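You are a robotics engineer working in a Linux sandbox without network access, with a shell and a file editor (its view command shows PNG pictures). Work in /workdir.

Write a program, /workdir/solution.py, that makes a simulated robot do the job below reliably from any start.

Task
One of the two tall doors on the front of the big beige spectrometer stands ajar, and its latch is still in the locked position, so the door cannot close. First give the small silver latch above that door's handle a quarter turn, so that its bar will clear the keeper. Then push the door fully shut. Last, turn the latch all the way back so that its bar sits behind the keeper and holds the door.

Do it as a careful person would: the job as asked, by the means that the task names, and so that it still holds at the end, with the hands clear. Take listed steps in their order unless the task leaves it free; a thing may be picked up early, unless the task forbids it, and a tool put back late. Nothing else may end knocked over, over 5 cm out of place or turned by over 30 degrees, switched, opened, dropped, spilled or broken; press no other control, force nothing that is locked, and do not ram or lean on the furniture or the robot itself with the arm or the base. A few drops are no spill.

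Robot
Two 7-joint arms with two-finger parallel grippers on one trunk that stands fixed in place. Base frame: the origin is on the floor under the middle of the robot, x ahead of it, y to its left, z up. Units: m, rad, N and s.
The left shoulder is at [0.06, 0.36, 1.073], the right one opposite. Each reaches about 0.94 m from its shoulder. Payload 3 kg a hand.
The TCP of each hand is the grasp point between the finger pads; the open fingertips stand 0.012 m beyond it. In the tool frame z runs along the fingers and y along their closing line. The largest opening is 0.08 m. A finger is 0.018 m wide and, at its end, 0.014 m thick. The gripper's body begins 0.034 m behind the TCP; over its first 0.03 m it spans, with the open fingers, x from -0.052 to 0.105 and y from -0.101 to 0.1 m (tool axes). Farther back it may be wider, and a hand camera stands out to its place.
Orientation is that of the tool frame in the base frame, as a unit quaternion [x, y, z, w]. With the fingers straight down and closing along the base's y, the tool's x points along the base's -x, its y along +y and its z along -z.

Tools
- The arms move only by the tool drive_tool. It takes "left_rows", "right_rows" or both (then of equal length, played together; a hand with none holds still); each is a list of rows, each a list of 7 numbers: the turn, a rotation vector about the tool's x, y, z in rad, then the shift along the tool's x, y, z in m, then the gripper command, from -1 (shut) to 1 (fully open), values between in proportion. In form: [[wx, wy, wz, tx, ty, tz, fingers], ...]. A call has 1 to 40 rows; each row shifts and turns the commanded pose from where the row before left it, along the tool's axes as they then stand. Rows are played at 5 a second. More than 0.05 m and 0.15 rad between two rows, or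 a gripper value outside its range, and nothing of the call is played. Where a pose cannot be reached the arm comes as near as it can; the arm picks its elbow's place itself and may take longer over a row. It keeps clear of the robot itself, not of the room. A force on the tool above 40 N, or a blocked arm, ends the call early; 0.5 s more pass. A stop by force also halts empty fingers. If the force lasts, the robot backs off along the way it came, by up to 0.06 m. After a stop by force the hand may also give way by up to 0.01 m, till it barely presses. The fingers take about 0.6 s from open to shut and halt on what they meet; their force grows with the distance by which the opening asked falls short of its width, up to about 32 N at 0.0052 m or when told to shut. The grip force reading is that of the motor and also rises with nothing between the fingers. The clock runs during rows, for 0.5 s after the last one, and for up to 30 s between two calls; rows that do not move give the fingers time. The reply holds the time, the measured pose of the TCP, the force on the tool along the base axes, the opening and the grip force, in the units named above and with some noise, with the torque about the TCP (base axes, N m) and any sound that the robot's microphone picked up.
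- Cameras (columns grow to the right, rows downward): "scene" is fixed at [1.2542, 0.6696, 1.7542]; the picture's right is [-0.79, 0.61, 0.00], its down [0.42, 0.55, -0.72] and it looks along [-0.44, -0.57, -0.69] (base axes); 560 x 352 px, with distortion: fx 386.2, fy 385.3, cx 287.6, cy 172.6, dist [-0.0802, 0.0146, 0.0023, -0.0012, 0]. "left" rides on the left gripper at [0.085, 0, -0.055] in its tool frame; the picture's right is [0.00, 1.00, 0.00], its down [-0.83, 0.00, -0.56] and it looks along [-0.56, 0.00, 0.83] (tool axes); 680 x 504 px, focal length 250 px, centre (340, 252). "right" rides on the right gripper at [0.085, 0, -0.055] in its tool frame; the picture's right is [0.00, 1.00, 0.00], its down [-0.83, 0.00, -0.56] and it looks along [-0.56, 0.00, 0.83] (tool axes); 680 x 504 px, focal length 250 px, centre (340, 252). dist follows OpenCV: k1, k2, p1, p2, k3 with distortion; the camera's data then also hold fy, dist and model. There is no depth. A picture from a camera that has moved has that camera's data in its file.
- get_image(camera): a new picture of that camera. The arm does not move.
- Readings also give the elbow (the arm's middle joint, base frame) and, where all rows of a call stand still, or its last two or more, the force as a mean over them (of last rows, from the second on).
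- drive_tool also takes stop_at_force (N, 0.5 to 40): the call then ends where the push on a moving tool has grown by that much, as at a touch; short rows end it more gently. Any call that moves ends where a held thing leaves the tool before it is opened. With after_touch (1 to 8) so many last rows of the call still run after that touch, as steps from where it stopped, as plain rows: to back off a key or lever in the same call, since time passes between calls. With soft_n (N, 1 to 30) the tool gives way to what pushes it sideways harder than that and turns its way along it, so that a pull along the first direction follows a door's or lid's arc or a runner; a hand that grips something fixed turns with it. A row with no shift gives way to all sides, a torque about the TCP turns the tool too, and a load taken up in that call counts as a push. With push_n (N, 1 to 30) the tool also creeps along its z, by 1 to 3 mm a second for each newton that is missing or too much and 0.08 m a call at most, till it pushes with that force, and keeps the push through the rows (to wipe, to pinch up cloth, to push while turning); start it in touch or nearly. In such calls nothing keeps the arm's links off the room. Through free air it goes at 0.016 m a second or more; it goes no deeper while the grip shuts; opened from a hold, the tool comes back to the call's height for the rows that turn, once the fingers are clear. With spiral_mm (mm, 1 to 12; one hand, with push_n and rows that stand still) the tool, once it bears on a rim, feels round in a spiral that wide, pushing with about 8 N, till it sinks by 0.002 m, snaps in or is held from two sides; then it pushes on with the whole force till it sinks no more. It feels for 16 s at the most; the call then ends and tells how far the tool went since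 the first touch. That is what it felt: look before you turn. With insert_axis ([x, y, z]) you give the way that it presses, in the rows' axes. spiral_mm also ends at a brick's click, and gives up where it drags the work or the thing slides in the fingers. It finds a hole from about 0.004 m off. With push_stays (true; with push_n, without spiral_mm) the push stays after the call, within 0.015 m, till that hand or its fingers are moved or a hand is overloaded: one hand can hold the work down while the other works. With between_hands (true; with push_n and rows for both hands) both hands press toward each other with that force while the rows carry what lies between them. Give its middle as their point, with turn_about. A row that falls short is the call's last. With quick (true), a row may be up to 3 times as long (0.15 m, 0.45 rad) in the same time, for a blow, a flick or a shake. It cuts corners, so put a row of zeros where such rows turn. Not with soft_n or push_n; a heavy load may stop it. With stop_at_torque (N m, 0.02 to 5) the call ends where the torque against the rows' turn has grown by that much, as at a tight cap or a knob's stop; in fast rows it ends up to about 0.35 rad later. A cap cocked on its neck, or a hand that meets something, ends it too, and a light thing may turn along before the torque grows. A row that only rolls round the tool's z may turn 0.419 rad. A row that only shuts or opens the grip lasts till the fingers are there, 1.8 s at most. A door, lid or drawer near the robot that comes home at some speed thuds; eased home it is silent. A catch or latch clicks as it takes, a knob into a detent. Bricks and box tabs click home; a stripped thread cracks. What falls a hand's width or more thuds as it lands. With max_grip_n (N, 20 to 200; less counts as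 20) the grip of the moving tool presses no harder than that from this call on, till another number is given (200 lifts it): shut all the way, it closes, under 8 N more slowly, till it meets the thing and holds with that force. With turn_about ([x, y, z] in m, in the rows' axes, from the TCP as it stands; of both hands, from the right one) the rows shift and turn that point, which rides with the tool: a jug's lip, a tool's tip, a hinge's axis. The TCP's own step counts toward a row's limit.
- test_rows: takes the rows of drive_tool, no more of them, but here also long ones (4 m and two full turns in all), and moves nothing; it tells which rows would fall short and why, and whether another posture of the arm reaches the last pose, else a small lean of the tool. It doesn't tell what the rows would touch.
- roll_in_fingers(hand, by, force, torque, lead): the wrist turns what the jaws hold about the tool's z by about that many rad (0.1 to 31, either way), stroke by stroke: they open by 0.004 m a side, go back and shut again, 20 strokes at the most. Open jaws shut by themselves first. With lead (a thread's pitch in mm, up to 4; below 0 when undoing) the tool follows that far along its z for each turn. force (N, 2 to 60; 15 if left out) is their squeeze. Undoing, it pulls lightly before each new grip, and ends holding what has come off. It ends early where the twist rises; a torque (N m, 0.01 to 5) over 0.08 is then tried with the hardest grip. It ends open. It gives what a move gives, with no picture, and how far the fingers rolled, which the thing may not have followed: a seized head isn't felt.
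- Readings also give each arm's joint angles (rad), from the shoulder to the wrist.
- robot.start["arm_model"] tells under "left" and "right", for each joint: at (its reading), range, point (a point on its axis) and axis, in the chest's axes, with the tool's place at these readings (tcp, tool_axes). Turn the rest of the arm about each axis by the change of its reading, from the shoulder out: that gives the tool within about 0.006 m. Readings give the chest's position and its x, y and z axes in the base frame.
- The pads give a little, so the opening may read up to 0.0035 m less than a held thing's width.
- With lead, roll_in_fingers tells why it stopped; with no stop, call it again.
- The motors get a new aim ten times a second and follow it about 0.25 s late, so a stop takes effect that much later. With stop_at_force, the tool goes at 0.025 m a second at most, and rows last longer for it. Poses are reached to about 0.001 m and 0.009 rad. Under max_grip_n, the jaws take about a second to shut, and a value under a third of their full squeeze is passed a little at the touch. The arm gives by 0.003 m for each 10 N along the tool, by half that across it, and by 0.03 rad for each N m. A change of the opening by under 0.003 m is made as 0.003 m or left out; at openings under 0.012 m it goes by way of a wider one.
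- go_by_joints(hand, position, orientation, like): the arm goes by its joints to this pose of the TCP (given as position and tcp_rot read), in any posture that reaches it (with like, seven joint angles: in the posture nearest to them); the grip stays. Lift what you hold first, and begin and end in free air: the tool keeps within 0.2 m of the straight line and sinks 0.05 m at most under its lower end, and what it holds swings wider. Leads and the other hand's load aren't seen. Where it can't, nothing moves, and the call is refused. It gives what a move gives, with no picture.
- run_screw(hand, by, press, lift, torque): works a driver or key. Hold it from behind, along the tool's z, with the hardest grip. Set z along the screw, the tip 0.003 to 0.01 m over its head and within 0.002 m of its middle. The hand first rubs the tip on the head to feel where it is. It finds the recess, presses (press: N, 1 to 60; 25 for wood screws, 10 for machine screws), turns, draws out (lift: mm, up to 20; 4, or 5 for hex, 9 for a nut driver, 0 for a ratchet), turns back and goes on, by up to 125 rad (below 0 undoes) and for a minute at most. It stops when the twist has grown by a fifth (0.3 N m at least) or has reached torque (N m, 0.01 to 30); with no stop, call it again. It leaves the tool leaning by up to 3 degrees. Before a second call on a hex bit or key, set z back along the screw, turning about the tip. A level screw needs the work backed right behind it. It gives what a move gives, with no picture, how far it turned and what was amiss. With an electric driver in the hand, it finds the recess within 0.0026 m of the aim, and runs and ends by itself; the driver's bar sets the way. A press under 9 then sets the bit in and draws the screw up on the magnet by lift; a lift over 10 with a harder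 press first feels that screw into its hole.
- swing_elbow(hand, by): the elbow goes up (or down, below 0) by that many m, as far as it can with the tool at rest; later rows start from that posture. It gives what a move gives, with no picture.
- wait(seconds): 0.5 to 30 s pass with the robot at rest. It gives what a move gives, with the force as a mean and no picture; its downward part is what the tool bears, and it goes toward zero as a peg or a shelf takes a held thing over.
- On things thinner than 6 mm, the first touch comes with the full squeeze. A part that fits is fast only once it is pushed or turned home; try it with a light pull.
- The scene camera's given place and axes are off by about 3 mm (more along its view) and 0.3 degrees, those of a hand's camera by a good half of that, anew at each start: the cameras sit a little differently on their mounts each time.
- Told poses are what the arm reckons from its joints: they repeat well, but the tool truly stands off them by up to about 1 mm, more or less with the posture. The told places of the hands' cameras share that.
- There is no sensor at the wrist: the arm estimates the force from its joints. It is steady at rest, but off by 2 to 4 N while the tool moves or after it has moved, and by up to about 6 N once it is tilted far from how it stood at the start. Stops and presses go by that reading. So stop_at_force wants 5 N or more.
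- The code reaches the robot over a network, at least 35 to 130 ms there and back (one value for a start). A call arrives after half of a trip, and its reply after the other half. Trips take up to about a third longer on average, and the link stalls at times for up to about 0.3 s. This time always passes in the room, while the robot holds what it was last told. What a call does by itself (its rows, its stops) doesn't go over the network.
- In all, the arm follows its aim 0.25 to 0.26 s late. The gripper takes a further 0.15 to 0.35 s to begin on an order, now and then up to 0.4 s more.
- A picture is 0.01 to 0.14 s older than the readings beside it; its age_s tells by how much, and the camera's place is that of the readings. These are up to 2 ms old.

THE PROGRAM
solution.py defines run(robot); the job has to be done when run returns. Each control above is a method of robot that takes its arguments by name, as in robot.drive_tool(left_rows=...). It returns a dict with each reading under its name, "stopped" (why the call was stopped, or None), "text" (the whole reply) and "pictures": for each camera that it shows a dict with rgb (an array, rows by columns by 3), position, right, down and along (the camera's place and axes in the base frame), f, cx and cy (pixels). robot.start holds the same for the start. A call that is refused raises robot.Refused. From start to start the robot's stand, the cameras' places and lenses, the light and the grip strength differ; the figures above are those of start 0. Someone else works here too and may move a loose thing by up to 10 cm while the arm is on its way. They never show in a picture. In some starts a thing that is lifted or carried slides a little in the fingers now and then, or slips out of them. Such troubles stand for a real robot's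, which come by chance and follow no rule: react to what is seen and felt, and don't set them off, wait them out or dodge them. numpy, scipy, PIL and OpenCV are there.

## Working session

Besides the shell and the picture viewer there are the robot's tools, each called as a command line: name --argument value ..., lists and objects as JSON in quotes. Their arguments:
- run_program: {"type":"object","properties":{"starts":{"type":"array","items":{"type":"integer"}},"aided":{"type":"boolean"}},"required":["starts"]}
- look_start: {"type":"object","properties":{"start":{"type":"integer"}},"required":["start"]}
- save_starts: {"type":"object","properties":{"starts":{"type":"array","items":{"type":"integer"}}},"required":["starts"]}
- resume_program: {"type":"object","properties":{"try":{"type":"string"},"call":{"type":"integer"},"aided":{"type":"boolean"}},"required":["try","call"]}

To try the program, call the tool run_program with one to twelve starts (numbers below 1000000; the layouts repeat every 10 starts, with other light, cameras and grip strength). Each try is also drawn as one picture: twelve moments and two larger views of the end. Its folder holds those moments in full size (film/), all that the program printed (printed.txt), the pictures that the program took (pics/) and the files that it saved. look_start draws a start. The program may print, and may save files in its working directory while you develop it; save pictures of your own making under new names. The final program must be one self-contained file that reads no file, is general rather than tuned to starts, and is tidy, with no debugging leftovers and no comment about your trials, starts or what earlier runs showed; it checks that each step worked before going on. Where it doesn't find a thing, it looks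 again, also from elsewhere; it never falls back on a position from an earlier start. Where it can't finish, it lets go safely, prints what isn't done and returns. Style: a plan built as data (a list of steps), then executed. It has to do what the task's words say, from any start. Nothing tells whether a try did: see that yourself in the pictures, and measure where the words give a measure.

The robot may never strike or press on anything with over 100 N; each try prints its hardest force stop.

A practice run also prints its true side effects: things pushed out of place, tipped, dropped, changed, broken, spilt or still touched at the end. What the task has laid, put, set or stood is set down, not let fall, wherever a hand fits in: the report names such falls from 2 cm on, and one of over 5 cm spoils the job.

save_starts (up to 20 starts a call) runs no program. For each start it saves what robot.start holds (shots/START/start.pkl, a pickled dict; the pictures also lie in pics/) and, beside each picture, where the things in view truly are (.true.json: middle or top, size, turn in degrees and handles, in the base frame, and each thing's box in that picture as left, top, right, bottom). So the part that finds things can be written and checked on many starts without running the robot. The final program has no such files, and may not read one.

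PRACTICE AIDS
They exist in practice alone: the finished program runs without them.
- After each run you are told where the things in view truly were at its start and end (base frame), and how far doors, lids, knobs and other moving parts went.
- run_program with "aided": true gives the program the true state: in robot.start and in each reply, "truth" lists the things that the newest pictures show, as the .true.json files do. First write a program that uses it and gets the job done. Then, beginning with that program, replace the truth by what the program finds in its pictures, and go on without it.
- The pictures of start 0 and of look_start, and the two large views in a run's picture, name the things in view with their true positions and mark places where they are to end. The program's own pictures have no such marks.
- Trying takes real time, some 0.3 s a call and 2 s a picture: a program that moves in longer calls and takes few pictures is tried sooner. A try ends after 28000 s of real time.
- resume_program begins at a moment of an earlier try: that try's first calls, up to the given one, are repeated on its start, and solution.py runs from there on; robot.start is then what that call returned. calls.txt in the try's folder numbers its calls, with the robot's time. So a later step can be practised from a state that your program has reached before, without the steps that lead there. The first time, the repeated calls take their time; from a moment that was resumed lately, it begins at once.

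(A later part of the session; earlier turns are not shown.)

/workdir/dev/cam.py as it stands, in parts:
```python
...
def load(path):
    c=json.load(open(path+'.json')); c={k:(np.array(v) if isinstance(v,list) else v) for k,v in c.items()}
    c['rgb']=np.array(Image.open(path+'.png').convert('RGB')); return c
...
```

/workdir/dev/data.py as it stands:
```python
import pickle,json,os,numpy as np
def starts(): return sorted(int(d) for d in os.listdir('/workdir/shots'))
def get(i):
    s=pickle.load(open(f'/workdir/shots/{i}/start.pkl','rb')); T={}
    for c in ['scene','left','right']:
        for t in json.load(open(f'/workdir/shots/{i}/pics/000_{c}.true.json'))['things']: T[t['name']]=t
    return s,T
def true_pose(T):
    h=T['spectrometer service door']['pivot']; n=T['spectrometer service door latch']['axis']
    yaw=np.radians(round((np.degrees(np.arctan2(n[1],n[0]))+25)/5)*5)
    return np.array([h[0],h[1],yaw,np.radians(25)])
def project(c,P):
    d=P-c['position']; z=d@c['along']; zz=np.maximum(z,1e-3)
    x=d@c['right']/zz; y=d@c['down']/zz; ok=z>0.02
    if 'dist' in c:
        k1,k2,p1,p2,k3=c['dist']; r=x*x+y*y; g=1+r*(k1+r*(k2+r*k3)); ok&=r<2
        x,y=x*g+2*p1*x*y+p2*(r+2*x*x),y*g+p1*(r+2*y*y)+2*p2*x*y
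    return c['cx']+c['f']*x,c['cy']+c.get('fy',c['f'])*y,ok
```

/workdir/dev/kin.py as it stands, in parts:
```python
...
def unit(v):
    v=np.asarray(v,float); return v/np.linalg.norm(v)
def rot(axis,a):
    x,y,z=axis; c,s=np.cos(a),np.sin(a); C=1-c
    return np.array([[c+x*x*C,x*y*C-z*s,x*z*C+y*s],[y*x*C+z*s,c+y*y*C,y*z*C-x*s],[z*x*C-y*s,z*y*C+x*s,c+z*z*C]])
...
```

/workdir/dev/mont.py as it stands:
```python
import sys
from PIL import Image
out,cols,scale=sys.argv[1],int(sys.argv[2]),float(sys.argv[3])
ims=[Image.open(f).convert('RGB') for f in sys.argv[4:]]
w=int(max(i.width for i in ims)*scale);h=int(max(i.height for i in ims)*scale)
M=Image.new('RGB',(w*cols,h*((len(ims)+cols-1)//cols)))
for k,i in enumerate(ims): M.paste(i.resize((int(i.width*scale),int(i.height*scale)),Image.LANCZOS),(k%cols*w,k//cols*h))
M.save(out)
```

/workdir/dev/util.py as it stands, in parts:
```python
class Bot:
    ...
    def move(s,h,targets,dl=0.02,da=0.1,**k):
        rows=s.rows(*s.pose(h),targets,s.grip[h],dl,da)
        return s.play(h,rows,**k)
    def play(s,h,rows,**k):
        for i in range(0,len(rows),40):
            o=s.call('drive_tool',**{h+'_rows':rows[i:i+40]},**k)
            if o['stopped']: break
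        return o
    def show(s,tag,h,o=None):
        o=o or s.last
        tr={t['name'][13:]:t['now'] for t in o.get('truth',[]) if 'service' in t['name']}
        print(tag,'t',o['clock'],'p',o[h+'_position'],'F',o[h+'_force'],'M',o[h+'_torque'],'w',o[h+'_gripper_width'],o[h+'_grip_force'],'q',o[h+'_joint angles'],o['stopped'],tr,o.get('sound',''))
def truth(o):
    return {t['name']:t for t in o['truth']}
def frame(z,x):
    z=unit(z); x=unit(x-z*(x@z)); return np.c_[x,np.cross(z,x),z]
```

```bash
cd /workdir/dev; cat > see1.py <<'E'
import cv2
import numpy as np
from scipy.special import expit

UP = np.array([0.0, 0.0, 1.0])
DOOR_WIDTH, DOOR_BOTTOM, DOOR_TOP, KICK_TOP, DOOR_THICK = 0.610, 0.058, 1.027, 0.162, 0.025
FRONT_LEFT, FRONT_RIGHT, FRONT_TOP = -0.115, 1.055, 1.27
BAND = (0.04, 1.03, 1.12, 1.23)
CABINET_DEPTH=0.7

def rays(pic, u, v):
    """Directions (base frame) through the pixels with column u and row v."""
    xy = np.stack([(u + 0.5 - pic["cx"]) / pic["f"], (v + 0.5 - pic["cy"]) / pic.get("fy", pic["f"])], -1)
    if "dist" in pic:
        xy = cv2.undistortPoints(xy.reshape(-1, 1, 2), np.eye(3), np.asarray(pic["dist"], float)).reshape(xy.shape)
    return pic["along"] + xy[..., :1] * pic["right"] + xy[..., 1:] * pic["down"]

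def unhidden(pic):
    h, w = pic["rgb"].shape[:2]
    v, u = np.mgrid[:h, :w]
    if pic["camera"] == "scene":
        return np.ones((h, w), bool)
    x, y = np.abs(u - pic["cx"]) / pic["f"], (v - pic["cy"]) / pic["f"]
    return (y < 0.2) | ((y < 0.68) & (x < 0.3) & pic.get("open",True))

def colour_labels(pic, blur=1.5):
    log = np.log(cv2.GaussianBlur(pic["rgb"].astype(np.float32), (0, 0), blur) + 4)
    red, yellow, light = log[..., 0] - log[..., 1], log[..., 1] - log[..., 2], log.mean(2)
    seen = unhidden(pic)
    bright = seen & (light > np.median(light[seen]) - 0.3)
    grey = bright & (red + yellow <= np.percentile((red + yellow)[bright], 30))
    red, yellow, light = red - np.median(red[grey]), yellow - np.median(yellow[grey]), light - np.median(light[bright])
    maroon = expit((red - yellow - 0.03) / 0.015) * expit((-0.2 - light) / 0.08)
    beige = (1 - maroon) * expit((yellow - 0.045) / 0.012)
    dark = expit((-0.6 - light) / 0.08)
    rest = 1 - maroon - beige
    return np.stack([beige * (1 - dark), beige * dark, maroon, rest * dark, rest * (1 - dark)], -1)

ROOM, PAINT, STRIP, OPENING, INSIDE, TOP = range(6)
LOOKS = np.array([
    [0.05, 0.03, 0.02, 0.15, 0.75],
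    [0.80, 0.04, 0.01, 0.04, 0.11],
    [0.08, 0.06, 0.56, 0.20, 0.10],
    [0.03, 0.25, 0.04, 0.60, 0.08],
    [0.20, 0.55, 0.02, 0.18, 0.05],
    [0.45, 0.05, 0.10, 0.05, 0.35]], np.float32)

def surfaces(poses, origin, way):
    x, y, yaw, ajar = poses.astype(np.float32).T[:, :, None]
    ox, oy = origin[:, 0] - x, origin[:, 1] - y
    def hit(angle):
        c, s = np.cos(angle), np.sin(angle)
        out = ox * c + oy * s
        t = -out / (way[:, 0] * c + way[:, 1] * s + 1e-9)
        return t, oy * c - ox * s + t * (way[:, 1] * c - way[:, 0] * s), origin[:, 2] + t * way[:, 2], out
    t, s, z, out = hit(yaw)
    kind = np.zeros(t.shape, np.int8)
    ahead = (t > 0) & (out > 0)
    t_top = (FRONT_TOP - origin[:, 2]) / (way[:, 2] + 1e-9)
    c_, s_ = np.cos(yaw), np.sin(yaw)
    px, py = ox + t_top * way[:, 0], oy + t_top * way[:, 1]
    kind[ahead & (s < FRONT_LEFT) & (z > 0.3) & (z < FRONT_TOP) & (s > -0.6)] = TOP
    kind[ahead & (z >= FRONT_TOP) & (s > -0.6) & (s < FRONT_RIGHT + 0.3)] = TOP
    front = ahead & (s > FRONT_LEFT) & (s < FRONT_RIGHT) & (z > DOOR_BOTTOM) & (z < FRONT_TOP)
    kind[front] = PAINT
    kind[front & (s > 0) & (z < KICK_TOP)] = STRIP
    kind[front & (s > BAND[0]) & (s < BAND[1]) & (z > BAND[2]) & (z < BAND[3])] = STRIP
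    kind[front & (s > 0) & (s < DOOR_WIDTH + 0.006) & (z < DOOR_TOP)] = OPENING
    t, s, z, out = hit(yaw - ajar)
    door = (t > 0) & (s > 0) & (s < DOOR_WIDTH) & (z > DOOR_BOTTOM) & (z < DOOR_TOP)
    kind[door] = PAINT
    kind[door & (z < KICK_TOP)] = STRIP
    kind[door & (out < 0)] = INSIDE
    return kind

class Evidence:
    def __init__(self, pics, step):
        origin, way, score = [], [], []
        for pic in pics:
            v, u = np.nonzero(unhidden(pic))
            keep = np.random.default_rng(0).choice(len(u), len(u) // step ** 2, replace=False)
            u, v = u[keep], v[keep]
            way.append(rays(pic, u, v))
            origin.append(np.tile(pic["position"], (len(u), 1)))
            fit = np.log(pic["labels"][v, u] @ LOOKS.T)
            score.append(fit - fit[:, [ROOM]])
        self.origin, self.way, self.score = (np.concatenate(a).astype(np.float32) for a in (origin, way, score))
    def __call__(self, poses):
        index = np.arange(len(self.way))
        n = max(1, 100000 // len(index))
        return np.concatenate([self.score[index, surfaces(poses[i:i + n], self.origin, self.way)].mean(1)
                               for i in range(0, len(poses), n)])

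def climb(evidence, pose, spread, rounds, count=120):
    rng = np.random.default_rng(1)
    cov = np.diag(np.square(spread))
    for _ in range(rounds):
        poses = rng.multivariate_normal(pose, cov, count)
        poses[:, 3] = np.abs(poses[:, 3])
        best = poses[np.argsort(-evidence(poses))[:count // 6]]
        cov = 0.3 * cov + 0.7 * (best - pose).T @ (best - pose) / len(best)
        pose = best.mean(0)
    return pose, evidence(pose[None])[0]

def find_cabinet(pics):
    for pic in pics:
        pic.setdefault("labels", colour_labels(pic))
    yaw, gap, side, ajar = (g.ravel() for g in np.meshgrid(
        np.radians(np.arange(90, 271, 10)), np.arange(0.4, 1.21, 0.08), np.arange(-1.6, 0.61, 0.1), np.radians([15, 35, 60])))
    poses = np.stack([-gap * np.cos(yaw) - side * np.sin(yaw), -gap * np.sin(yaw) + side * np.cos(yaw), yaw, ajar], 1)
    rough = Evidence(pics, 20)
    seeds = poses[np.argsort(-rough(poses))[:6]]
    pose, _ = max((climb(rough, seed, [0.06, 0.06, 0.1, 0.15], 8) for seed in seeds), key=lambda r: r[1])
    return climb(Evidence(pics, 6), pose, [0.015, 0.015, 0.02, 0.03], 10)
E
cat > t1.py <<'E'
from data import *
from see1 import *
import time,sys
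np.set_printoptions(precision=3,suppress=True,linewidth=160)
def latch(p): 
    y=p[2]-p[3]; return p[:2]+0.486*np.array([-np.sin(y),np.cos(y)])
E_=[];out={}
for i in starts():
    s,T=get(i); tp=true_pose(T); t=time.time()
    pics=[dict(c,camera=n) for n,c in s['pictures'].items() if n in sys.argv[1:]]
    p,sc=find_cabinet(pics); out[i]=p
    e=np.r_[(p-tp)[:2]*1000,np.degrees((p-tp)[2:]),1000*(latch(p)-latch(tp)),sc]; E_.append(e)
    if i<10 or np.abs(e[4:6]).max()>15: print(i,e,'%.1f'%(time.time()-t))
E_=np.array(E_); print(E_.mean(0),E_.std(0),E_.min(0),E_.max(0),sep='\n')
pickle.dump(out,open('coarse.pkl','wb'))
E
(python3 t1.py left right > a.txt &  python3 t1.py scene left right > b.txt; wait); cat a.txt b.txt
```

```text
0 [ 13.344 -10.145  -1.117  -0.207  10.762  -2.874   0.63 ] 1.0
1 [10.063 -6.646 -0.92  -0.893  9.985 -6.431  0.715] 0.9
2 [11.927 -8.432 -0.788 -0.074  9.89  -2.727  0.786] 0.9
3 [ 3.967 -0.746 -0.344 -1.052  6.056 -6.376  0.803] 0.8
4 [ 6.196 -4.255 -0.69  -0.515  5.692 -2.861  0.66 ] 0.8
5 [ 8.655 -0.652 -0.636 -1.228 13.223 -2.753  0.632] 0.9
6 [ 5.917 -0.495 -0.19  -0.281  6.181 -1.219  0.871] 0.9
7 [ 8.865 -2.752 -0.537 -0.159  7.777  0.266  0.784] 0.9
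8 [ 7.54  -2.172 -0.438 -0.263  7.033 -0.775  0.818] 0.9
9 [ 9.574 -7.879 -0.728 -0.286  8.303 -4.344  0.81 ] 0.9
25 [ 8.82   2.595 -0.655 -1.837 17.949 -1.548  0.739] 0.9
35 [ 7.089 -4.135 -0.22  -1.263 15.14  -7.8    0.747] 0.9
6075 [25.502  2.27  -1.547 -1.169 22.604  3.633  0.688] 1.0
512345 [11.34   4.136 -0.731 -1.324 15.908  2.034  0.744] 1.0
623455 [27.912  2.409 -1.682 -1.033 22.929  4.767  0.543] 1.0
845675 [39.172  2.007 -2.344 -1.055 29.311  6.741  0.607] 1.0
956785 [17.709  1.106 -1.044 -1.217 19.04   0.488  0.866] 1.0
[ 9.058 -2.739 -0.6   -0.641  9.358 -2.904  0.762]
[6.007 3.713 0.404 0.521 4.984 4.129 0.109]
[  0.783 -11.089  -2.344  -1.837   2.405 -13.644   0.543]
[39.172  4.4   -0.015  0.188 29.311  6.741  1.016]
0 [ 4.797 -2.321 -0.324 -0.444  5.145 -3.275  0.693] 1.3
1 [-4.232  5.896  0.17  -1.152 -0.276 -4.593  0.802] 1.3
2 [ 2.847  0.181 -0.193 -0.757  4.506 -4.307  0.819] 1.2
3 [ 5.583 -1.789 -0.325 -0.801  6.978 -5.573  0.855] 1.3
4 [ 1.834 -0.418 -0.345 -0.661  2.759 -2.937  0.762] 1.1
5 [ 1.185 -0.792 -0.238 -1.507 10.989 -5.232  0.673] 1.2
6 [ 2.958  4.644  0.071 -0.525  4.711 -0.096  0.835] 1.2
7 [ 7.527 -2.521 -0.461 -0.097  6.48   0.385  0.691] 1.2
8 [ 8.323 -3.894 -0.446 -0.311  7.932 -2.815  0.866] 1.2
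9 [-0.557 -0.193 -0.034 -1.047  2.452 -8.238  0.864] 1.2
18 [  4.535  -5.821  -0.282  -1.577   8.408 -16.1     1.047] 1.2
3042 [ 21.422 -10.273  -1.879  -1.24   19.599  -5.177   0.645] 1.2
6075 [ -6.654  -0.902   0.38   -2.464  15.454 -10.55    0.701] 1.2
845675 [ 1.338 -1.245 -0.009 -1.926 16.186 -7.869  0.767] 1.2
956785 [15.125  2.939 -1.052 -1.524 18.767  1.259  0.809] 1.2
[ 3.767 -0.361 -0.25  -0.829  6.578 -3.939  0.805]
[5.148 3.854 0.397 0.523 4.566 4.046 0.105]
[ -8.197 -10.478  -1.879  -2.464  -2.997 -16.1     0.485]
[21.422  9.465  0.675 -0.097 19.599  3.032  1.047]
```

```bash
cd /workdir/dev; cat > e4.py <<'E'
def run(robot):
    b=Bot(robot); T=truth(robot.start)
    l=np.array(T['spectrometer service door latch']['pivot']); n=unit(T['spectrometer service door latch']['axis'])
    hg=np.array(T['spectrometer service door']['pivot'])
    def P(a,d,roll,lean=0,ds=0):
        Rz=rot(UP,np.radians(25-a)); n1=Rz@n; L=hg+Rz@(l-hg)+ds*np.cross(UP,n1); m=rot(UP,np.radians(lean))@n1
        return L+0.011*n1+(d-0.011)*m, frame(-m,UP)@rot(UP,np.radians(roll))
    def see(tag):
        o=b.last; im=robot.get_image(camera=h); o=dict(o); o['truth']=im['truth']; b.show(tag,h,o)
    def fingers(w):
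        b.grip[h]=w/0.04-1; b.play(h,[[0,0,0,0,0,0,b.grip[h]]],max_grip_n=20)
    def depth():
        L,_=P(0,0,0); n0=rot(UP,np.radians(25))@n; return round((b.pose(h)[0]-L)@n0,4)
    h='left'
    b.move(h,[P(25,0.14,0)],dl=0.03,da=0.14); see('A')
    b.move(h,[P(25,0.07,90)],da=0.14); see('B')
    b.grip[h]=-0.2
    b.move(h,[P(25,0.07,180)],da=0.14); see('C')
    b.move(h,[P(25,0.020,180)],dl=0.005); fingers(0); see('grip')
    b.move(h,[P(25,0.020,93)]); see('turned')
    b.play(h,[[0,0,-np.radians(1),0,0,0,-1]]*8,stop_at_torque=0.2); see('stop')
    fingers(0.05)
    b.move(h,[P(25,0.07,90)]); see('check')
    b.move(h,[P(25,0.02,90)])
    b.move(h,[P(a,0.012,90) for a in np.arange(25,10.9,-0.5)]); see('pushed')
    p,R=P(11,0.35,90)
    b.move(h,[P(11,0.1,90),(p+0.12*unit([0.06-p[0],0.36-p[1],0]),R)],dl=0.03); see('parked')
    h='right'
    p0,R0=b.pose(h); pv,Rv=P(11,0.14,0,12); nn=rot(UP,np.radians(14))@n
    via=p0+max(0,0.2-(p0-P(11,0,0)[0])@nn)*nn
    b.move(h,[(via,R0),(pv,Rv)],dl=0.03,da=0.14); see('A')
    b.grip[h]=0.25
    b.move(h,[P(11,0.07,-90,12)],da=0.14); see('C')
    b.move(h,[P(11,0.02,-90,12)])
    o=b.move(h,[P(a,0.012,-90,12) for a in np.arange(11,1.9,-0.5)]); see('pushed'); print(o['text'].split('\n')[-2:])
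    for lean in (12,20,5):
        b.move(h,[P(0,0.025,-90,lean)],dl=0.005)
        o=b.move(h,[P(0,0.0,-90,lean)],dl=0.001,stop_at_force=7); see('touch'); print(lean,depth(),o['text'].split('\n')[-1:])
    b.move(h,[P(0,0.05,-90,5)],dl=0.005); fingers(0)
    o=b.move(h,[P(0,0.02,-90,5)],dl=0.001,stop_at_force=7); see('wing'); print(depth())
    b.move(h,[P(0,0.05,-90,5)],dl=0.005); fingers(0.03)
    b.move(h,[P(0,0.14,0,5)],da=0.14); see('A')
    b.move(h,[P(0,0.07,0,5)],da=0.14); see('B')
    b.move(h,[P(0,0.07,-90,5)],da=0.14); see('C')
    b.move(h,[P(0,0.020,-90,5)],dl=0.005); see('at'); fingers(0); see('grip')
    for r in (-60,-30,-3):
        b.move(h,[P(0,0.020,r,5)]); see('turned')
    b.play(h,[[0,0,np.radians(1),0,0,0,-1]]*8,stop_at_torque=0.2); see('stop')
    fingers(0.03)
    b.move(h,[P(0,0.07,0,5)]); see('check')
E
cat kin.py util.py e4.py > ../solution.py
```

```text
(no output)
```

run_program --starts '[0]' --aided true

```text
start 0: the program ran to its end; ended at 108 s after 65 calls; force stops 0; side effects: none; picture: runs/007_start0/film.png
truly, at the start (base frame, m): spectrometer service door latch middle [0.823, 0.013, 0.971], turned to 0.0 degrees (shut 0.0, open 90.0); spectrometer service door middle [0.994, 0.075, 0.538], turned to 25.0 degrees (shut 0.0, open 80.0); spectrometer mains door latch middle [0.805, -0.296, 0.971], turned to 0.0 degrees (shut 0.0, open 90.0); red tool case right clip middle [0.829, -0.42, 1.34], turned to -0.0 degrees (shut 0.0, open 80.0)
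truly, at the end (base frame, m): spectrometer service door latch middle [0.94, -0.162, 0.971], turned to -0.0 degrees (shut 0.0, open 90.0); spectrometer service door middle [1.069, -0.034, 0.538], turned to 0.0 degrees (shut 0.0, open 80.0); spectrometer mains door latch middle [0.805, -0.296, 0.971], turned to 0.0 degrees (shut 0.0, open 90.0); spare fittings case right clip middle [1.05, -0.201, 1.321], turned to -0.0 degrees (shut 0.0, open 80.0); red tool case left clip middle [0.979, -0.29, 1.34], turned to -0.0 degrees (shut 0.0, open 80.0); spare fittings case left clip middle [1.118, -0.133, 1.321], turned to -0.0 degrees (shut 0.0, open 80.0); spare fittings case middle [1.129, -0.212, 1.312], turned -135.0 degrees
truly, parts that move: spectrometer service door latch turns from 0 (shut) to 90 (open) degrees: 0 at the start, 0 to 90 on the way, -0 at the end; spectrometer service door turns from 0 (shut) to 80 (open) degrees: 25 at the start, 0 to 25 on the way, 0 at the end; spectrometer mains door latch turns from 0 (shut) to 90 (open) degrees: 0 at the start, 0 to 0 on the way, 0 at the end; red tool case right clip turns from 0 (shut) to 80 (open) degrees: -0 at the start, -0 to -0 on the way, -0 at the end; spare fittings case right clip turns from 0 (shut) to 80 (open) degrees: -0 at the start, -0 to -0 on the way, -0 at the end; spare fittings case left clip turns from 0 (shut) to 80 (open) degrees: -0 at the start, -0 to -0 on the way, -0 at the end; red tool case left clip turns from 0 (shut) to 80 (open) degrees: -0 at the start, -0 to -0 on the way, -0 at the end; spare fittings case lid turns from 0 (shut) to 115 (open) degrees: -0 at the start, -0 to -0 on the way, -0 at the end
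 [1.0, -0.4, -3.0] M [0.14, -0.12, -0.02] w 0.0 0.0 q [0.435, 1.258, -0.007, 0.749, -1.759, 1.173, -2.665] stopped in row 26 (right hand): the force on the tool changed by as much as was asked; the commanded pose now lies on the row's line, as far along as the tool got {'service door latch': 90.0, 'service door': -0.0} 
0.0277
A t 85.8 p [0.8277, -0.0647, 0.9646] F [2.6, -0.1, -2.3] M [0.23, -0.3, -0.14] w 0.0301 0.1 q [0.555, 1.028, 0.054, 1.148, -1.773, 1.363, -0.946] None {'service door latch': 90.0, 'service door': -0.0} 
B t 87.3 p [0.8796, -0.1087, 0.9649] F [1.3, -0.6, -2.0] M [0.09, -0.25, -0.08] w 0.0301 0.1 q [0.478, 1.134, 0.024, 0.958, -1.785, 1.251, -1.023] None {'service door latch': 90.0, 'service door': -0.0} 
C t 90.6 p [0.881, -0.1099, 0.9652] F [3.1, -1.9, -1.6] M [0.18, -0.26, -0.22] w 0.0301 0.0 q [0.515, 1.136, -0.056, 0.956, -1.724, 1.218, -2.588] None {'service door latch': 90.0, 'service door': -0.0} 
at t 93.4 p [0.9179, -0.1415, 0.9649] F [2.9, -3.4, -3.9] M [-0.02, -0.27, 0.3] w 0.0301 0.1 q [0.443, 1.286, -0.058, 0.698, -1.707, 1.145, -2.681] None {'service door latch': 90.0, 'service door': -0.0} 
grip t 97.0 p [0.9179, -0.1411, 0.9646] F [2.7, -2.3, -4.3] M [-0.02, -0.25, 0.16] w 0.0051 19.7 q [0.445, 1.285, -0.058, 0.702, -1.707, 1.145, -2.681] None {'service door latch': 89.8, 'service door': 0.0} 
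turned t 98.9 p [0.9179, -0.1412, 0.9648] F [-0.7, -1.8, -4.2] M [0.19, -0.24, 0.07] w 0.0051 20.0 q [0.447, 1.29, -0.066, 0.695, -1.705, 1.147, -2.162] None {'service door latch': 60.2, 'service door': -0.0} 
turned t 100.8 p [0.918, -0.1414, 0.9651] F [-7.5, -4.8, -4.4] M [0.07, -0.24, -0.15] w 0.0054 20.2 q [0.449, 1.3, -0.068, 0.675, -1.696, 1.15, -1.651] None {'service door latch': 30.2, 'service door': -0.0} 
turned t 102.6 p [0.918, -0.1417, 0.9654] F [-10.7, -5.6, -2.2] M [0.0, -0.28, -0.2] w 0.0054 21.0 q [0.449, 1.295, -0.072, 0.684, -1.689, 1.145, -1.176] None {'service door latch': 3.1, 'service door': -0.0} 
stop t 104.4 p [0.9181, -0.142, 0.9655] F [3.3, -2.0, -2.8] M [0.0, -0.19, -0.26] w 0.0054 20.9 q [0.449, 1.297, -0.068, 0.677, -1.681, 1.148, -1.129] stopped in row 6 (right hand): the torque grew by the amount asked; the commanded pose is now the measured one {'service door latch': -0.0, 'service door': -0.0} 
check t 107.5 p [0.8805, -0.1103, 0.964] F [2.1, -1.6, -2.1] M [0.0, -0.36, -0.11] w 0.0304 0.2 q [0.534, 1.138, -0.093, 0.96, -1.7, 1.206, -1.002] None {'service door latch': -0.0, 'service door': 0.0}
```

```bash
cd /workdir; sed -e 's/ q \[[^]]*\]//' -e "s/'service door latch'/L/; s/'service door'/D/" -e 's/(right hand).*got//' runs/007_start0/printed.txt | head -22 | cut -c1-190; ls runs/007_start0/pics | grep -v png | tr '\n' ' '
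```

```text
A t 4.0 p [0.7727, 0.1542, 0.9647] F [-1.0, 1.5, -0.1] M [-0.57, -0.31, 0.21] w 0.08 0.1 None {L: 0.0, D: 25.0} 
B t 7.1 p [0.7957, 0.0872, 0.965] F [-0.6, 3.1, 0.4] M [-0.2, -0.34, 0.18] w 0.08 0.1 None {L: 0.0, D: 25.0} 
C t 10.3 p [0.7967, 0.0867, 0.9656] F [-2.1, 2.0, 1.8] M [-0.22, -0.2, 0.22] w 0.0317 0.0 None {L: 0.0, D: 25.0} 
grip t 15.0 p [0.8131, 0.0408, 0.965] F [-1.7, 1.8, -0.3] M [-0.45, -0.51, 0.18] w 0.0051 20.5 None {L: 0.0, D: 25.0} 
turned t 19.0 p [0.8132, 0.0408, 0.9649] F [-1.4, 1.0, 0.8] M [-0.45, -0.41, 0.4] w 0.0051 21.0 None {L: 87.2, D: 25.0} 
stop t 20.8 p [0.8132, 0.0408, 0.9649] F [-1.8, 1.4, 0.7] M [-0.44, -0.67, 0.34] w 0.0051 20.7 stopped in row 6 (left hand): the torque grew by the amount asked; the commanded pose is now th
check t 23.7 p [0.7954, 0.0879, 0.9645] F [0.3, 1.2, -0.8] M [-0.49, -0.53, 0.12] w 0.0502 0.1 None {L: 90.0, D: 25.0} 
pushed t 31.5 p [0.8663, -0.0728, 0.9655] F [-0.7, 2.7, 1.6] M [-0.33, -0.44, 0.12] w 0.0502 0.1 None {L: 90.0, D: 11.0} 
parked t 35.2 p [0.5621, 0.2353, 0.9637] F [0.1, 2.3, 0.8] M [-0.3, -0.5, 0.16] w 0.0502 0.1 None {L: 90.0, D: 11.0} 
A t 40.3 p [0.7122, -0.013, 0.9996] F [0.4, -2.2, -2.3] M [0.1, -0.43, 0.09] w 0.08 0.1 None {L: 90.0, D: 11.0} 
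C t 41.8 p [0.7123, -0.0132, 1.0] F [1.2, -2.0, -2.0] M [0.08, -0.41, 0.03] w 0.0499 0.0 None {L: 90.0, D: 11.0} 
pushed t 43.5 p [0.7136, -0.0132, 1.0] F [1.3, -1.7, -2.9] M [-0.05, -0.31, 0.05] w 0.0499 0.1 None {L: 90.0, D: 11.0} 
['chest position: [-0.0001, 0.0001, 1.0729]', 'chest axes: [[1.0, 0.0, 0.0], [0.0, 1.0, 0.0], [0.0, 0.0, 1.0]]']
touch t 58.5 p [0.924, -0.1463, 0.9645] F [0.2, -1.5, -1.9] M [0.12, -0.26, 0.13] w 0.0499 0.0 stopped in row 17  {L: 90.0, D: -0.0} 
12 0.0128 ["stopped in row 17 "]
touch t 63.7 p [0.924, -0.1454, 0.9653] F [1.2, -0.8, -1.1] M [0.24, -0.07, -0.02] w 0.0499 0.0 stopped in row 16  {L: 90.0, D: -0.0} 
20 0.0134 ["stopped in row 16 "]
touch t 68.9 p [0.9249, -0.1467, 0.9648] F [2.0, -0.9, -1.3] M [0.23, -0.1, -0.08] w 0.0499 0.1 stopped in row 16  {L: 90.0, D: -0.0} 
5 0.0119 ["stopped in row 16 "]
wing t 79.7 p [0.9126, -0.1366, 0.9645] F [1.0, -0.4, -3.0] M [0.14, -0.12, -0.02] w 0.0 0.0 stopped in row 26  {L: 90.0, D: -0.0} 
0.0277
A t 85.8 p [0.8277, -0.0647, 0.9646] F [2.6, -0.1, -2.3] M [0.23, -0.3, -0.14] w 0.0301 0.1 None {L: 90.0, D: -0.0} 
000_left.json 000_right.json 000_scene.json 002_left.json 005_left.json 007_left.json 011_left.json 014_left.json 016_left.json 019_left.json 024_left.json 026_left.json 029_right.json 031_right.json 034_right.json 040_right.json 044_right.json 048_right.json 053_right.json 058_right.json 060_right.json 062_right.json 065_right.json 067_right.json 070_right.json 072_right.json 074_right.json 077_right.json 080_right.json 
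```

View /workdir/runs/007_start0/film.png

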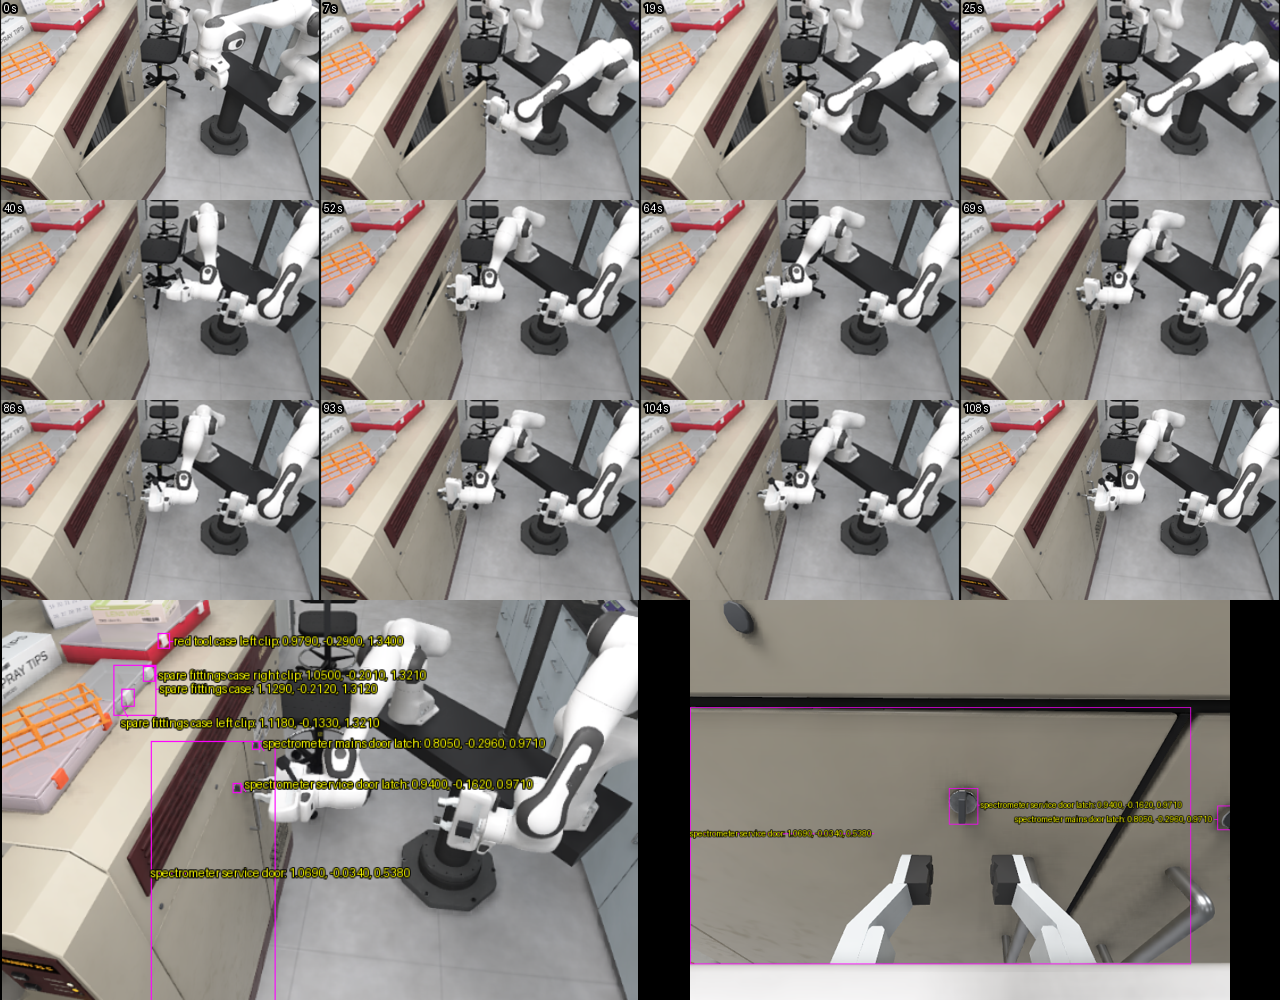

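```bash
cd /workdir/dev; cat > see2.py <<'E'
from see1 import *
from scipy.ndimage import map_coordinates
from scipy.optimize import least_squares

def project(pic, points):
    d = points - pic["position"]
    depth = np.maximum(d @ pic["along"], 1e-3)
    x, y = d @ pic["right"] / depth, d @ pic["down"] / depth
    if "dist" in pic:
        k1, k2, p1, p2, k3 = pic["dist"]
        r = np.minimum(x * x + y * y, 2.0)
        gain = 1 + r * (k1 + r * (k2 + r * k3))
        x, y = x * gain + 2 * p1 * x * y + p2 * (r + 2 * x * x), y * gain + p1 * (r + 2 * y * y) + 2 * p2 * x * y
    return np.stack([pic["cx"] - 0.5 + pic["f"] * x, pic["cy"] - 0.5 + pic.get("fy", pic["f"]) * y], -1)

def to_base(pose, local, on_door):
    """local: along, out, up."""
    a = pose[2] - pose[3] * on_door
    local = np.asarray(local, float)
    s, n, z = local[..., 0], local[..., 1], local[..., 2]
    return np.stack([pose[0] - s * np.sin(a) + n * np.cos(a), pose[1] + s * np.cos(a) + n * np.sin(a), z + 0 * a], -1)

EDGES = [
    (1, (0.604, 0, 0.20), (0.604, 0, 1.00), (-1, 0, 0)),
    (1, (0.04, 0, 0.162), (0.58, 0, 0.162), (0, 0, 1)),
    (1, (0.10, -0.025, 1.027), (0.58, -0.025, 1.027), (0, 1, 0)),
    (0, (0.617, 0, 0.20), (0.617, 0, 1.00), (1, 0, 0)),
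    (0, (0.64, 0, 0.162), (1.03, 0, 0.162), (0, 0, 1)),
    (0, (0.10, 0, 1.035), (1.03, 0, 1.035), (0, 0, 1)),
    (0, (0.08, 0, 1.12), (1.00, 0, 1.12), (0, 0, -1)),
    (0, (0.64, 0, 1.027), (1.03, 0, 1.027), (0, 0, -1)),
]
def find_edges(pic, pose, reach, which=None):
    on_door = np.repeat([e[0] for e in EDGES], 30)
    ident = np.repeat(np.arange(len(EDGES)), 30)
    local = np.concatenate([np.linspace(e[1], e[2], 30) for e in EDGES])
    run = np.repeat([np.subtract(e[2], e[1]) for e in EDGES], 30, 0)
    paint = np.repeat([e[3] for e in EDGES], 30, 0)
    points = to_base(pose, local, on_door)
    at = project(pic, points)
    along = project(pic, to_base(pose, local + 0.002 * run, on_door)) - at
    inner = to_base(pose, local + 0.012 * paint, on_door)
    across = along[:, ::-1] * [1, -1] / (np.linalg.norm(along, axis=1, keepdims=True) + 1e-9)
    side = np.sum(across * (project(pic, inner) - at), 1)
    across *= np.sign(side)[:, None]
    steps = np.arange(-reach, reach + 0.1, 0.25)
    def sample(image, px):
        return map_coordinates(image, [px[..., 1], px[..., 0]], order=1)
    line = at[:, None] + steps[:, None] * across[:, None]
    light = cv2.GaussianBlur(pic["rgb"].astype(np.float32).mean(2), (0, 0), 0.8)
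    rise = sample(light, line + 0.5 * across[:, None]) - sample(light, line - 0.5 * across[:, None])
    best = rise.argmax(1)
    seen = line[np.arange(len(at)), best]
    visible = unhidden(pic).astype(np.float32)
    kinds = surfaces(pose[None], np.tile(pic["position"], (len(at), 1)), inner - pic["position"])[0]
    dn = np.array([np.cos(pose[2]-pose[3]), np.sin(pose[2]-pose[3]), 0])
    # door in the way
    o = pic["position"] - [pose[0], pose[1], 0]
    w = inner - pic["position"]
    t = -(o @ dn) / (w @ dn)
    hit = o + t[:, None] * w
    s = hit @ np.cross(UP, dn)
    blocked = (t > 0) & (t < 1) & (s > 0) & (s < DOOR_WIDTH + 0.02) & (hit[:, 2] < DOOR_TOP + 0.01)
    good = (((points - pic["position"]) @ pic["along"] > 0.05) & (sample(visible, seen) > 0.9) & (rise.max(1) > 4)
            & (best > 0) & (best < len(steps) - 1) & (sample(pic["labels"][..., 0], seen + 3 * across) > 0.5)
            & np.where(on_door, (o @ dn > 0.02) | (ident == 2), ~blocked))
    return local[good], on_door[good], seen[good], across[good], ident[good], (side/0.012)[good]

def fit_edges(pics, pose):
    for reach in (7, 4, 2.5):
        found = [(pic, find_edges(pic, pose, reach)) for pic in pics]
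        start = pose
        def misfit(p):
            return np.concatenate([np.sum((project(pic, to_base(p, f[0], f[1])) - f[2]) * f[3], 1) for pic, f in found] + [(p - start) / 0.02])
        fit = least_squares(misfit, pose, loss="cauchy", f_scale=reach / 3)
        pose = fit.x
    return pose, np.sum(np.abs(fit.fun) < 1.5)
E
cat > t2.py <<'E'
from data import *
from see2 import *
import collections
np.set_printoptions(precision=2,suppress=True,linewidth=160)
R=collections.defaultdict(list)
for i in starts():
    s,T=get(i); tp=true_pose(T)
    for n,c in s['pictures'].items():
        pic=dict(c,camera=n); pic['labels']=colour_labels(pic)
        l,d,seen,ac,ident,sc=find_edges(pic,tp,5)
        r=np.sum((seen-project(pic,to_base(tp,l,d)))*ac,1)
        for k in set(ident):
            m=ident==k
            if m.sum()>4: R[k,n].append([np.median(r[m]),1000*np.median(r[m]/np.abs(sc[m])),m.sum()])
for k in sorted(R):
    a=np.array(R[k]); print(int(k[0]),k[1],len(a),'px/mm/n',np.median(a,0),'sd',1.48*np.median(np.abs(a-np.median(a,0)),0))
E
python3 t2.py
```

```text
0 left 60 px/mm/n [-0.87 -2.05 29.  ] sd [0.92 2.37 1.48]
0 scene 60 px/mm/n [ 1.    5.46 28.  ] sd [ 1.48 10.1   2.96]
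1 left 60 px/mm/n [ 0.12  1.68 30.  ] sd [ 0.55 11.58  0.  ]
1 scene 60 px/mm/n [-0.25 -3.95 18.  ] sd [ 1.48 19.03  2.96]
2 left 19 px/mm/n [1.87 3.51 9.  ] sd [1.3  1.66 1.48]
2 scene 58 px/mm/n [ 2.25  6.75 30.  ] sd [1.48 4.13 0.  ]
3 left 35 px/mm/n [-1.5  -4.32 19.  ] sd [0.74 1.59 5.92]
3 right 60 px/mm/n [-0.12 -0.4  29.  ] sd [0.55 2.59 1.48]
3 scene 57 px/mm/n [ -2.5  -19.51  10.  ] sd [ 1.29 12.21  2.96]
4 left 54 px/mm/n [-0.12 -1.1  23.  ] sd [ 0.83  6.7  10.36]
4 right 60 px/mm/n [ 0.12  1.47 30.  ] sd [ 0.55 10.79  0.  ]
4 scene 2 px/mm/n [ 0.25  1.39 22.  ] sd [ 1.85 17.24 10.36]
5 left 4 px/mm/n [0.87 1.32 6.5 ] sd [0.55 0.73 0.74]
5 right 47 px/mm/n [ 0.25  0.49 13.  ] sd [1.48 1.72 4.44]
5 scene 60 px/mm/n [-1.25 -4.8  23.  ] sd [1.48 7.1  5.92]
6 right 2 px/mm/n [-3.12 -3.55  8.  ] sd [0.55 0.82 2.96]
6 scene 60 px/mm/n [ 0.31  1.97 30.  ] sd [1.57 6.76 0.  ]
7 right 53 px/mm/n [-2.5  -3.48 17.  ] sd [1.85 2.15 8.88]
7 scene 40 px/mm/n [ 1.31  5.98 18.  ] sd [1.2  7.43 8.88]
```

```bash
cd /workdir/dev; sed -i 's/(0.604, 0, 0.20), (0.604, 0, 1.00)/(0.606, 0, 0.20), (0.606, 0, 1.00)/; s/(0.10, -0.025, 1.027), (0.58, -0.025, 1.027)/(0.10, -0.0215, 1.027), (0.58, -0.0215, 1.027)/; s/(0.64, 0, 1.027), (1.03, 0, 1.027)/(0.64, 0, 1.0305), (1.03, 0, 1.0305)/' see2.py
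cat > t3.py <<'E'
from data import *
from see2 import *
import sys
np.set_printoptions(precision=2,suppress=True,linewidth=160)
co=pickle.load(open('coarse.pkl','rb'))
E_=[]
for i in starts():
    s,T=get(i); tp=true_pose(T)
    pics=[dict(c,camera=n) for n,c in s['pictures'].items() if n in sys.argv[1:]]
    for p in pics: p['labels']=colour_labels(p)
    p,k=fit_edges(pics,co[i])
    L=(0.486,0,0.965); n=np.array([np.cos(tp[2]),np.sin(tp[2]),0])
    d0=to_base(p,L,0)-to_base(tp,L,0)
    e=np.r_[(p-tp)[:2]*1000,np.degrees((p-tp)[2:]),np.degrees((p-tp)[2]-(p-tp)[3]),1000*(to_base(p,L,1)-to_base(tp,L,1))[:2],1000*d0@n,k]; E_.append(e)
    if np.abs(e[5:8]).max()>7: print(i,e)
E_=np.array(E_); print('hx hy yaw ajar dooryaw lx ly front n',E_.mean(0),E_.std(0),E_.min(0),E_.max(0),sep='\n')
E
python3 t3.py left right; python3 t3.py left right scene
```

```text
13 [  3.55  -1.62   0.21  -0.76   0.97   6.43  -9.32  -5.43 148.  ]
34 [ -0.83  -1.4   -0.22  -1.09   0.87   1.74  -8.3    1.45 150.  ]
hx hy yaw ajar dooryaw lx ly front n
[  0.59   0.89   0.03  -0.14   0.17   1.09  -0.46  -0.2  170.62]
[ 2.74  2.43  0.23  0.4   0.44  2.76  3.19  2.   20.95]
[ -5.62  -3.68  -0.45  -1.09  -0.75  -5.69  -9.32  -5.74 133.  ]
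[  9.53  11.25   0.88   0.71   0.97   6.43   5.73   4.45 214.  ]
29 [  8.22  -3.28  -0.38  -0.89   0.51   9.7   -7.3   -4.88 278.  ]
37 [ -2.34   1.47   0.03  -1.08   1.11   0.96  -7.33   2.41 235.  ]
39 [  6.65  -6.05  -0.72  -1.04   0.32   7.58  -8.57  -2.87 227.  ]
6075 [-20.05   9.13   1.41  -0.8    2.2   -2.98   1.56   8.12 187.  ]
9108 [  7.52   2.24  -0.24  -0.72   0.48   8.93  -1.59  -1.72 308.  ]
hx hy yaw ajar dooryaw lx ly front n
[ -1.23   3.59   0.24  -0.29   0.53   0.94  -0.04   1.24 271.6 ]
[ 4.46  3.54  0.36  0.37  0.43  3.29  3.29  2.25 45.33]
[-20.05  -6.05  -0.72  -1.15  -0.53  -5.02  -8.57  -4.88 168.  ]
[  8.22  10.72   1.41   0.63   2.2    9.7    5.76   8.12 422.  ]
```

```bash
cd /workdir; p=runs/007_start0/pics; python3 dev/mont.py m.png 3 0.75 $p/002_left.png $p/005_left.png $p/007_left.png $p/019_left.png $p/060_right.png $p/065_right.png; ls $p | head -20 | tr '\n' ' '
```

```text
000_left.json 000_left.png 000_right.json 000_right.png 000_scene.json 000_scene.png 002_left.json 002_left.png 005_left.json 005_left.png 007_left.json 007_left.png 011_left.json 011_left.png 014_left.json 014_left.png 016_left.json 016_left.png 019_left.json 019_left.png 
```

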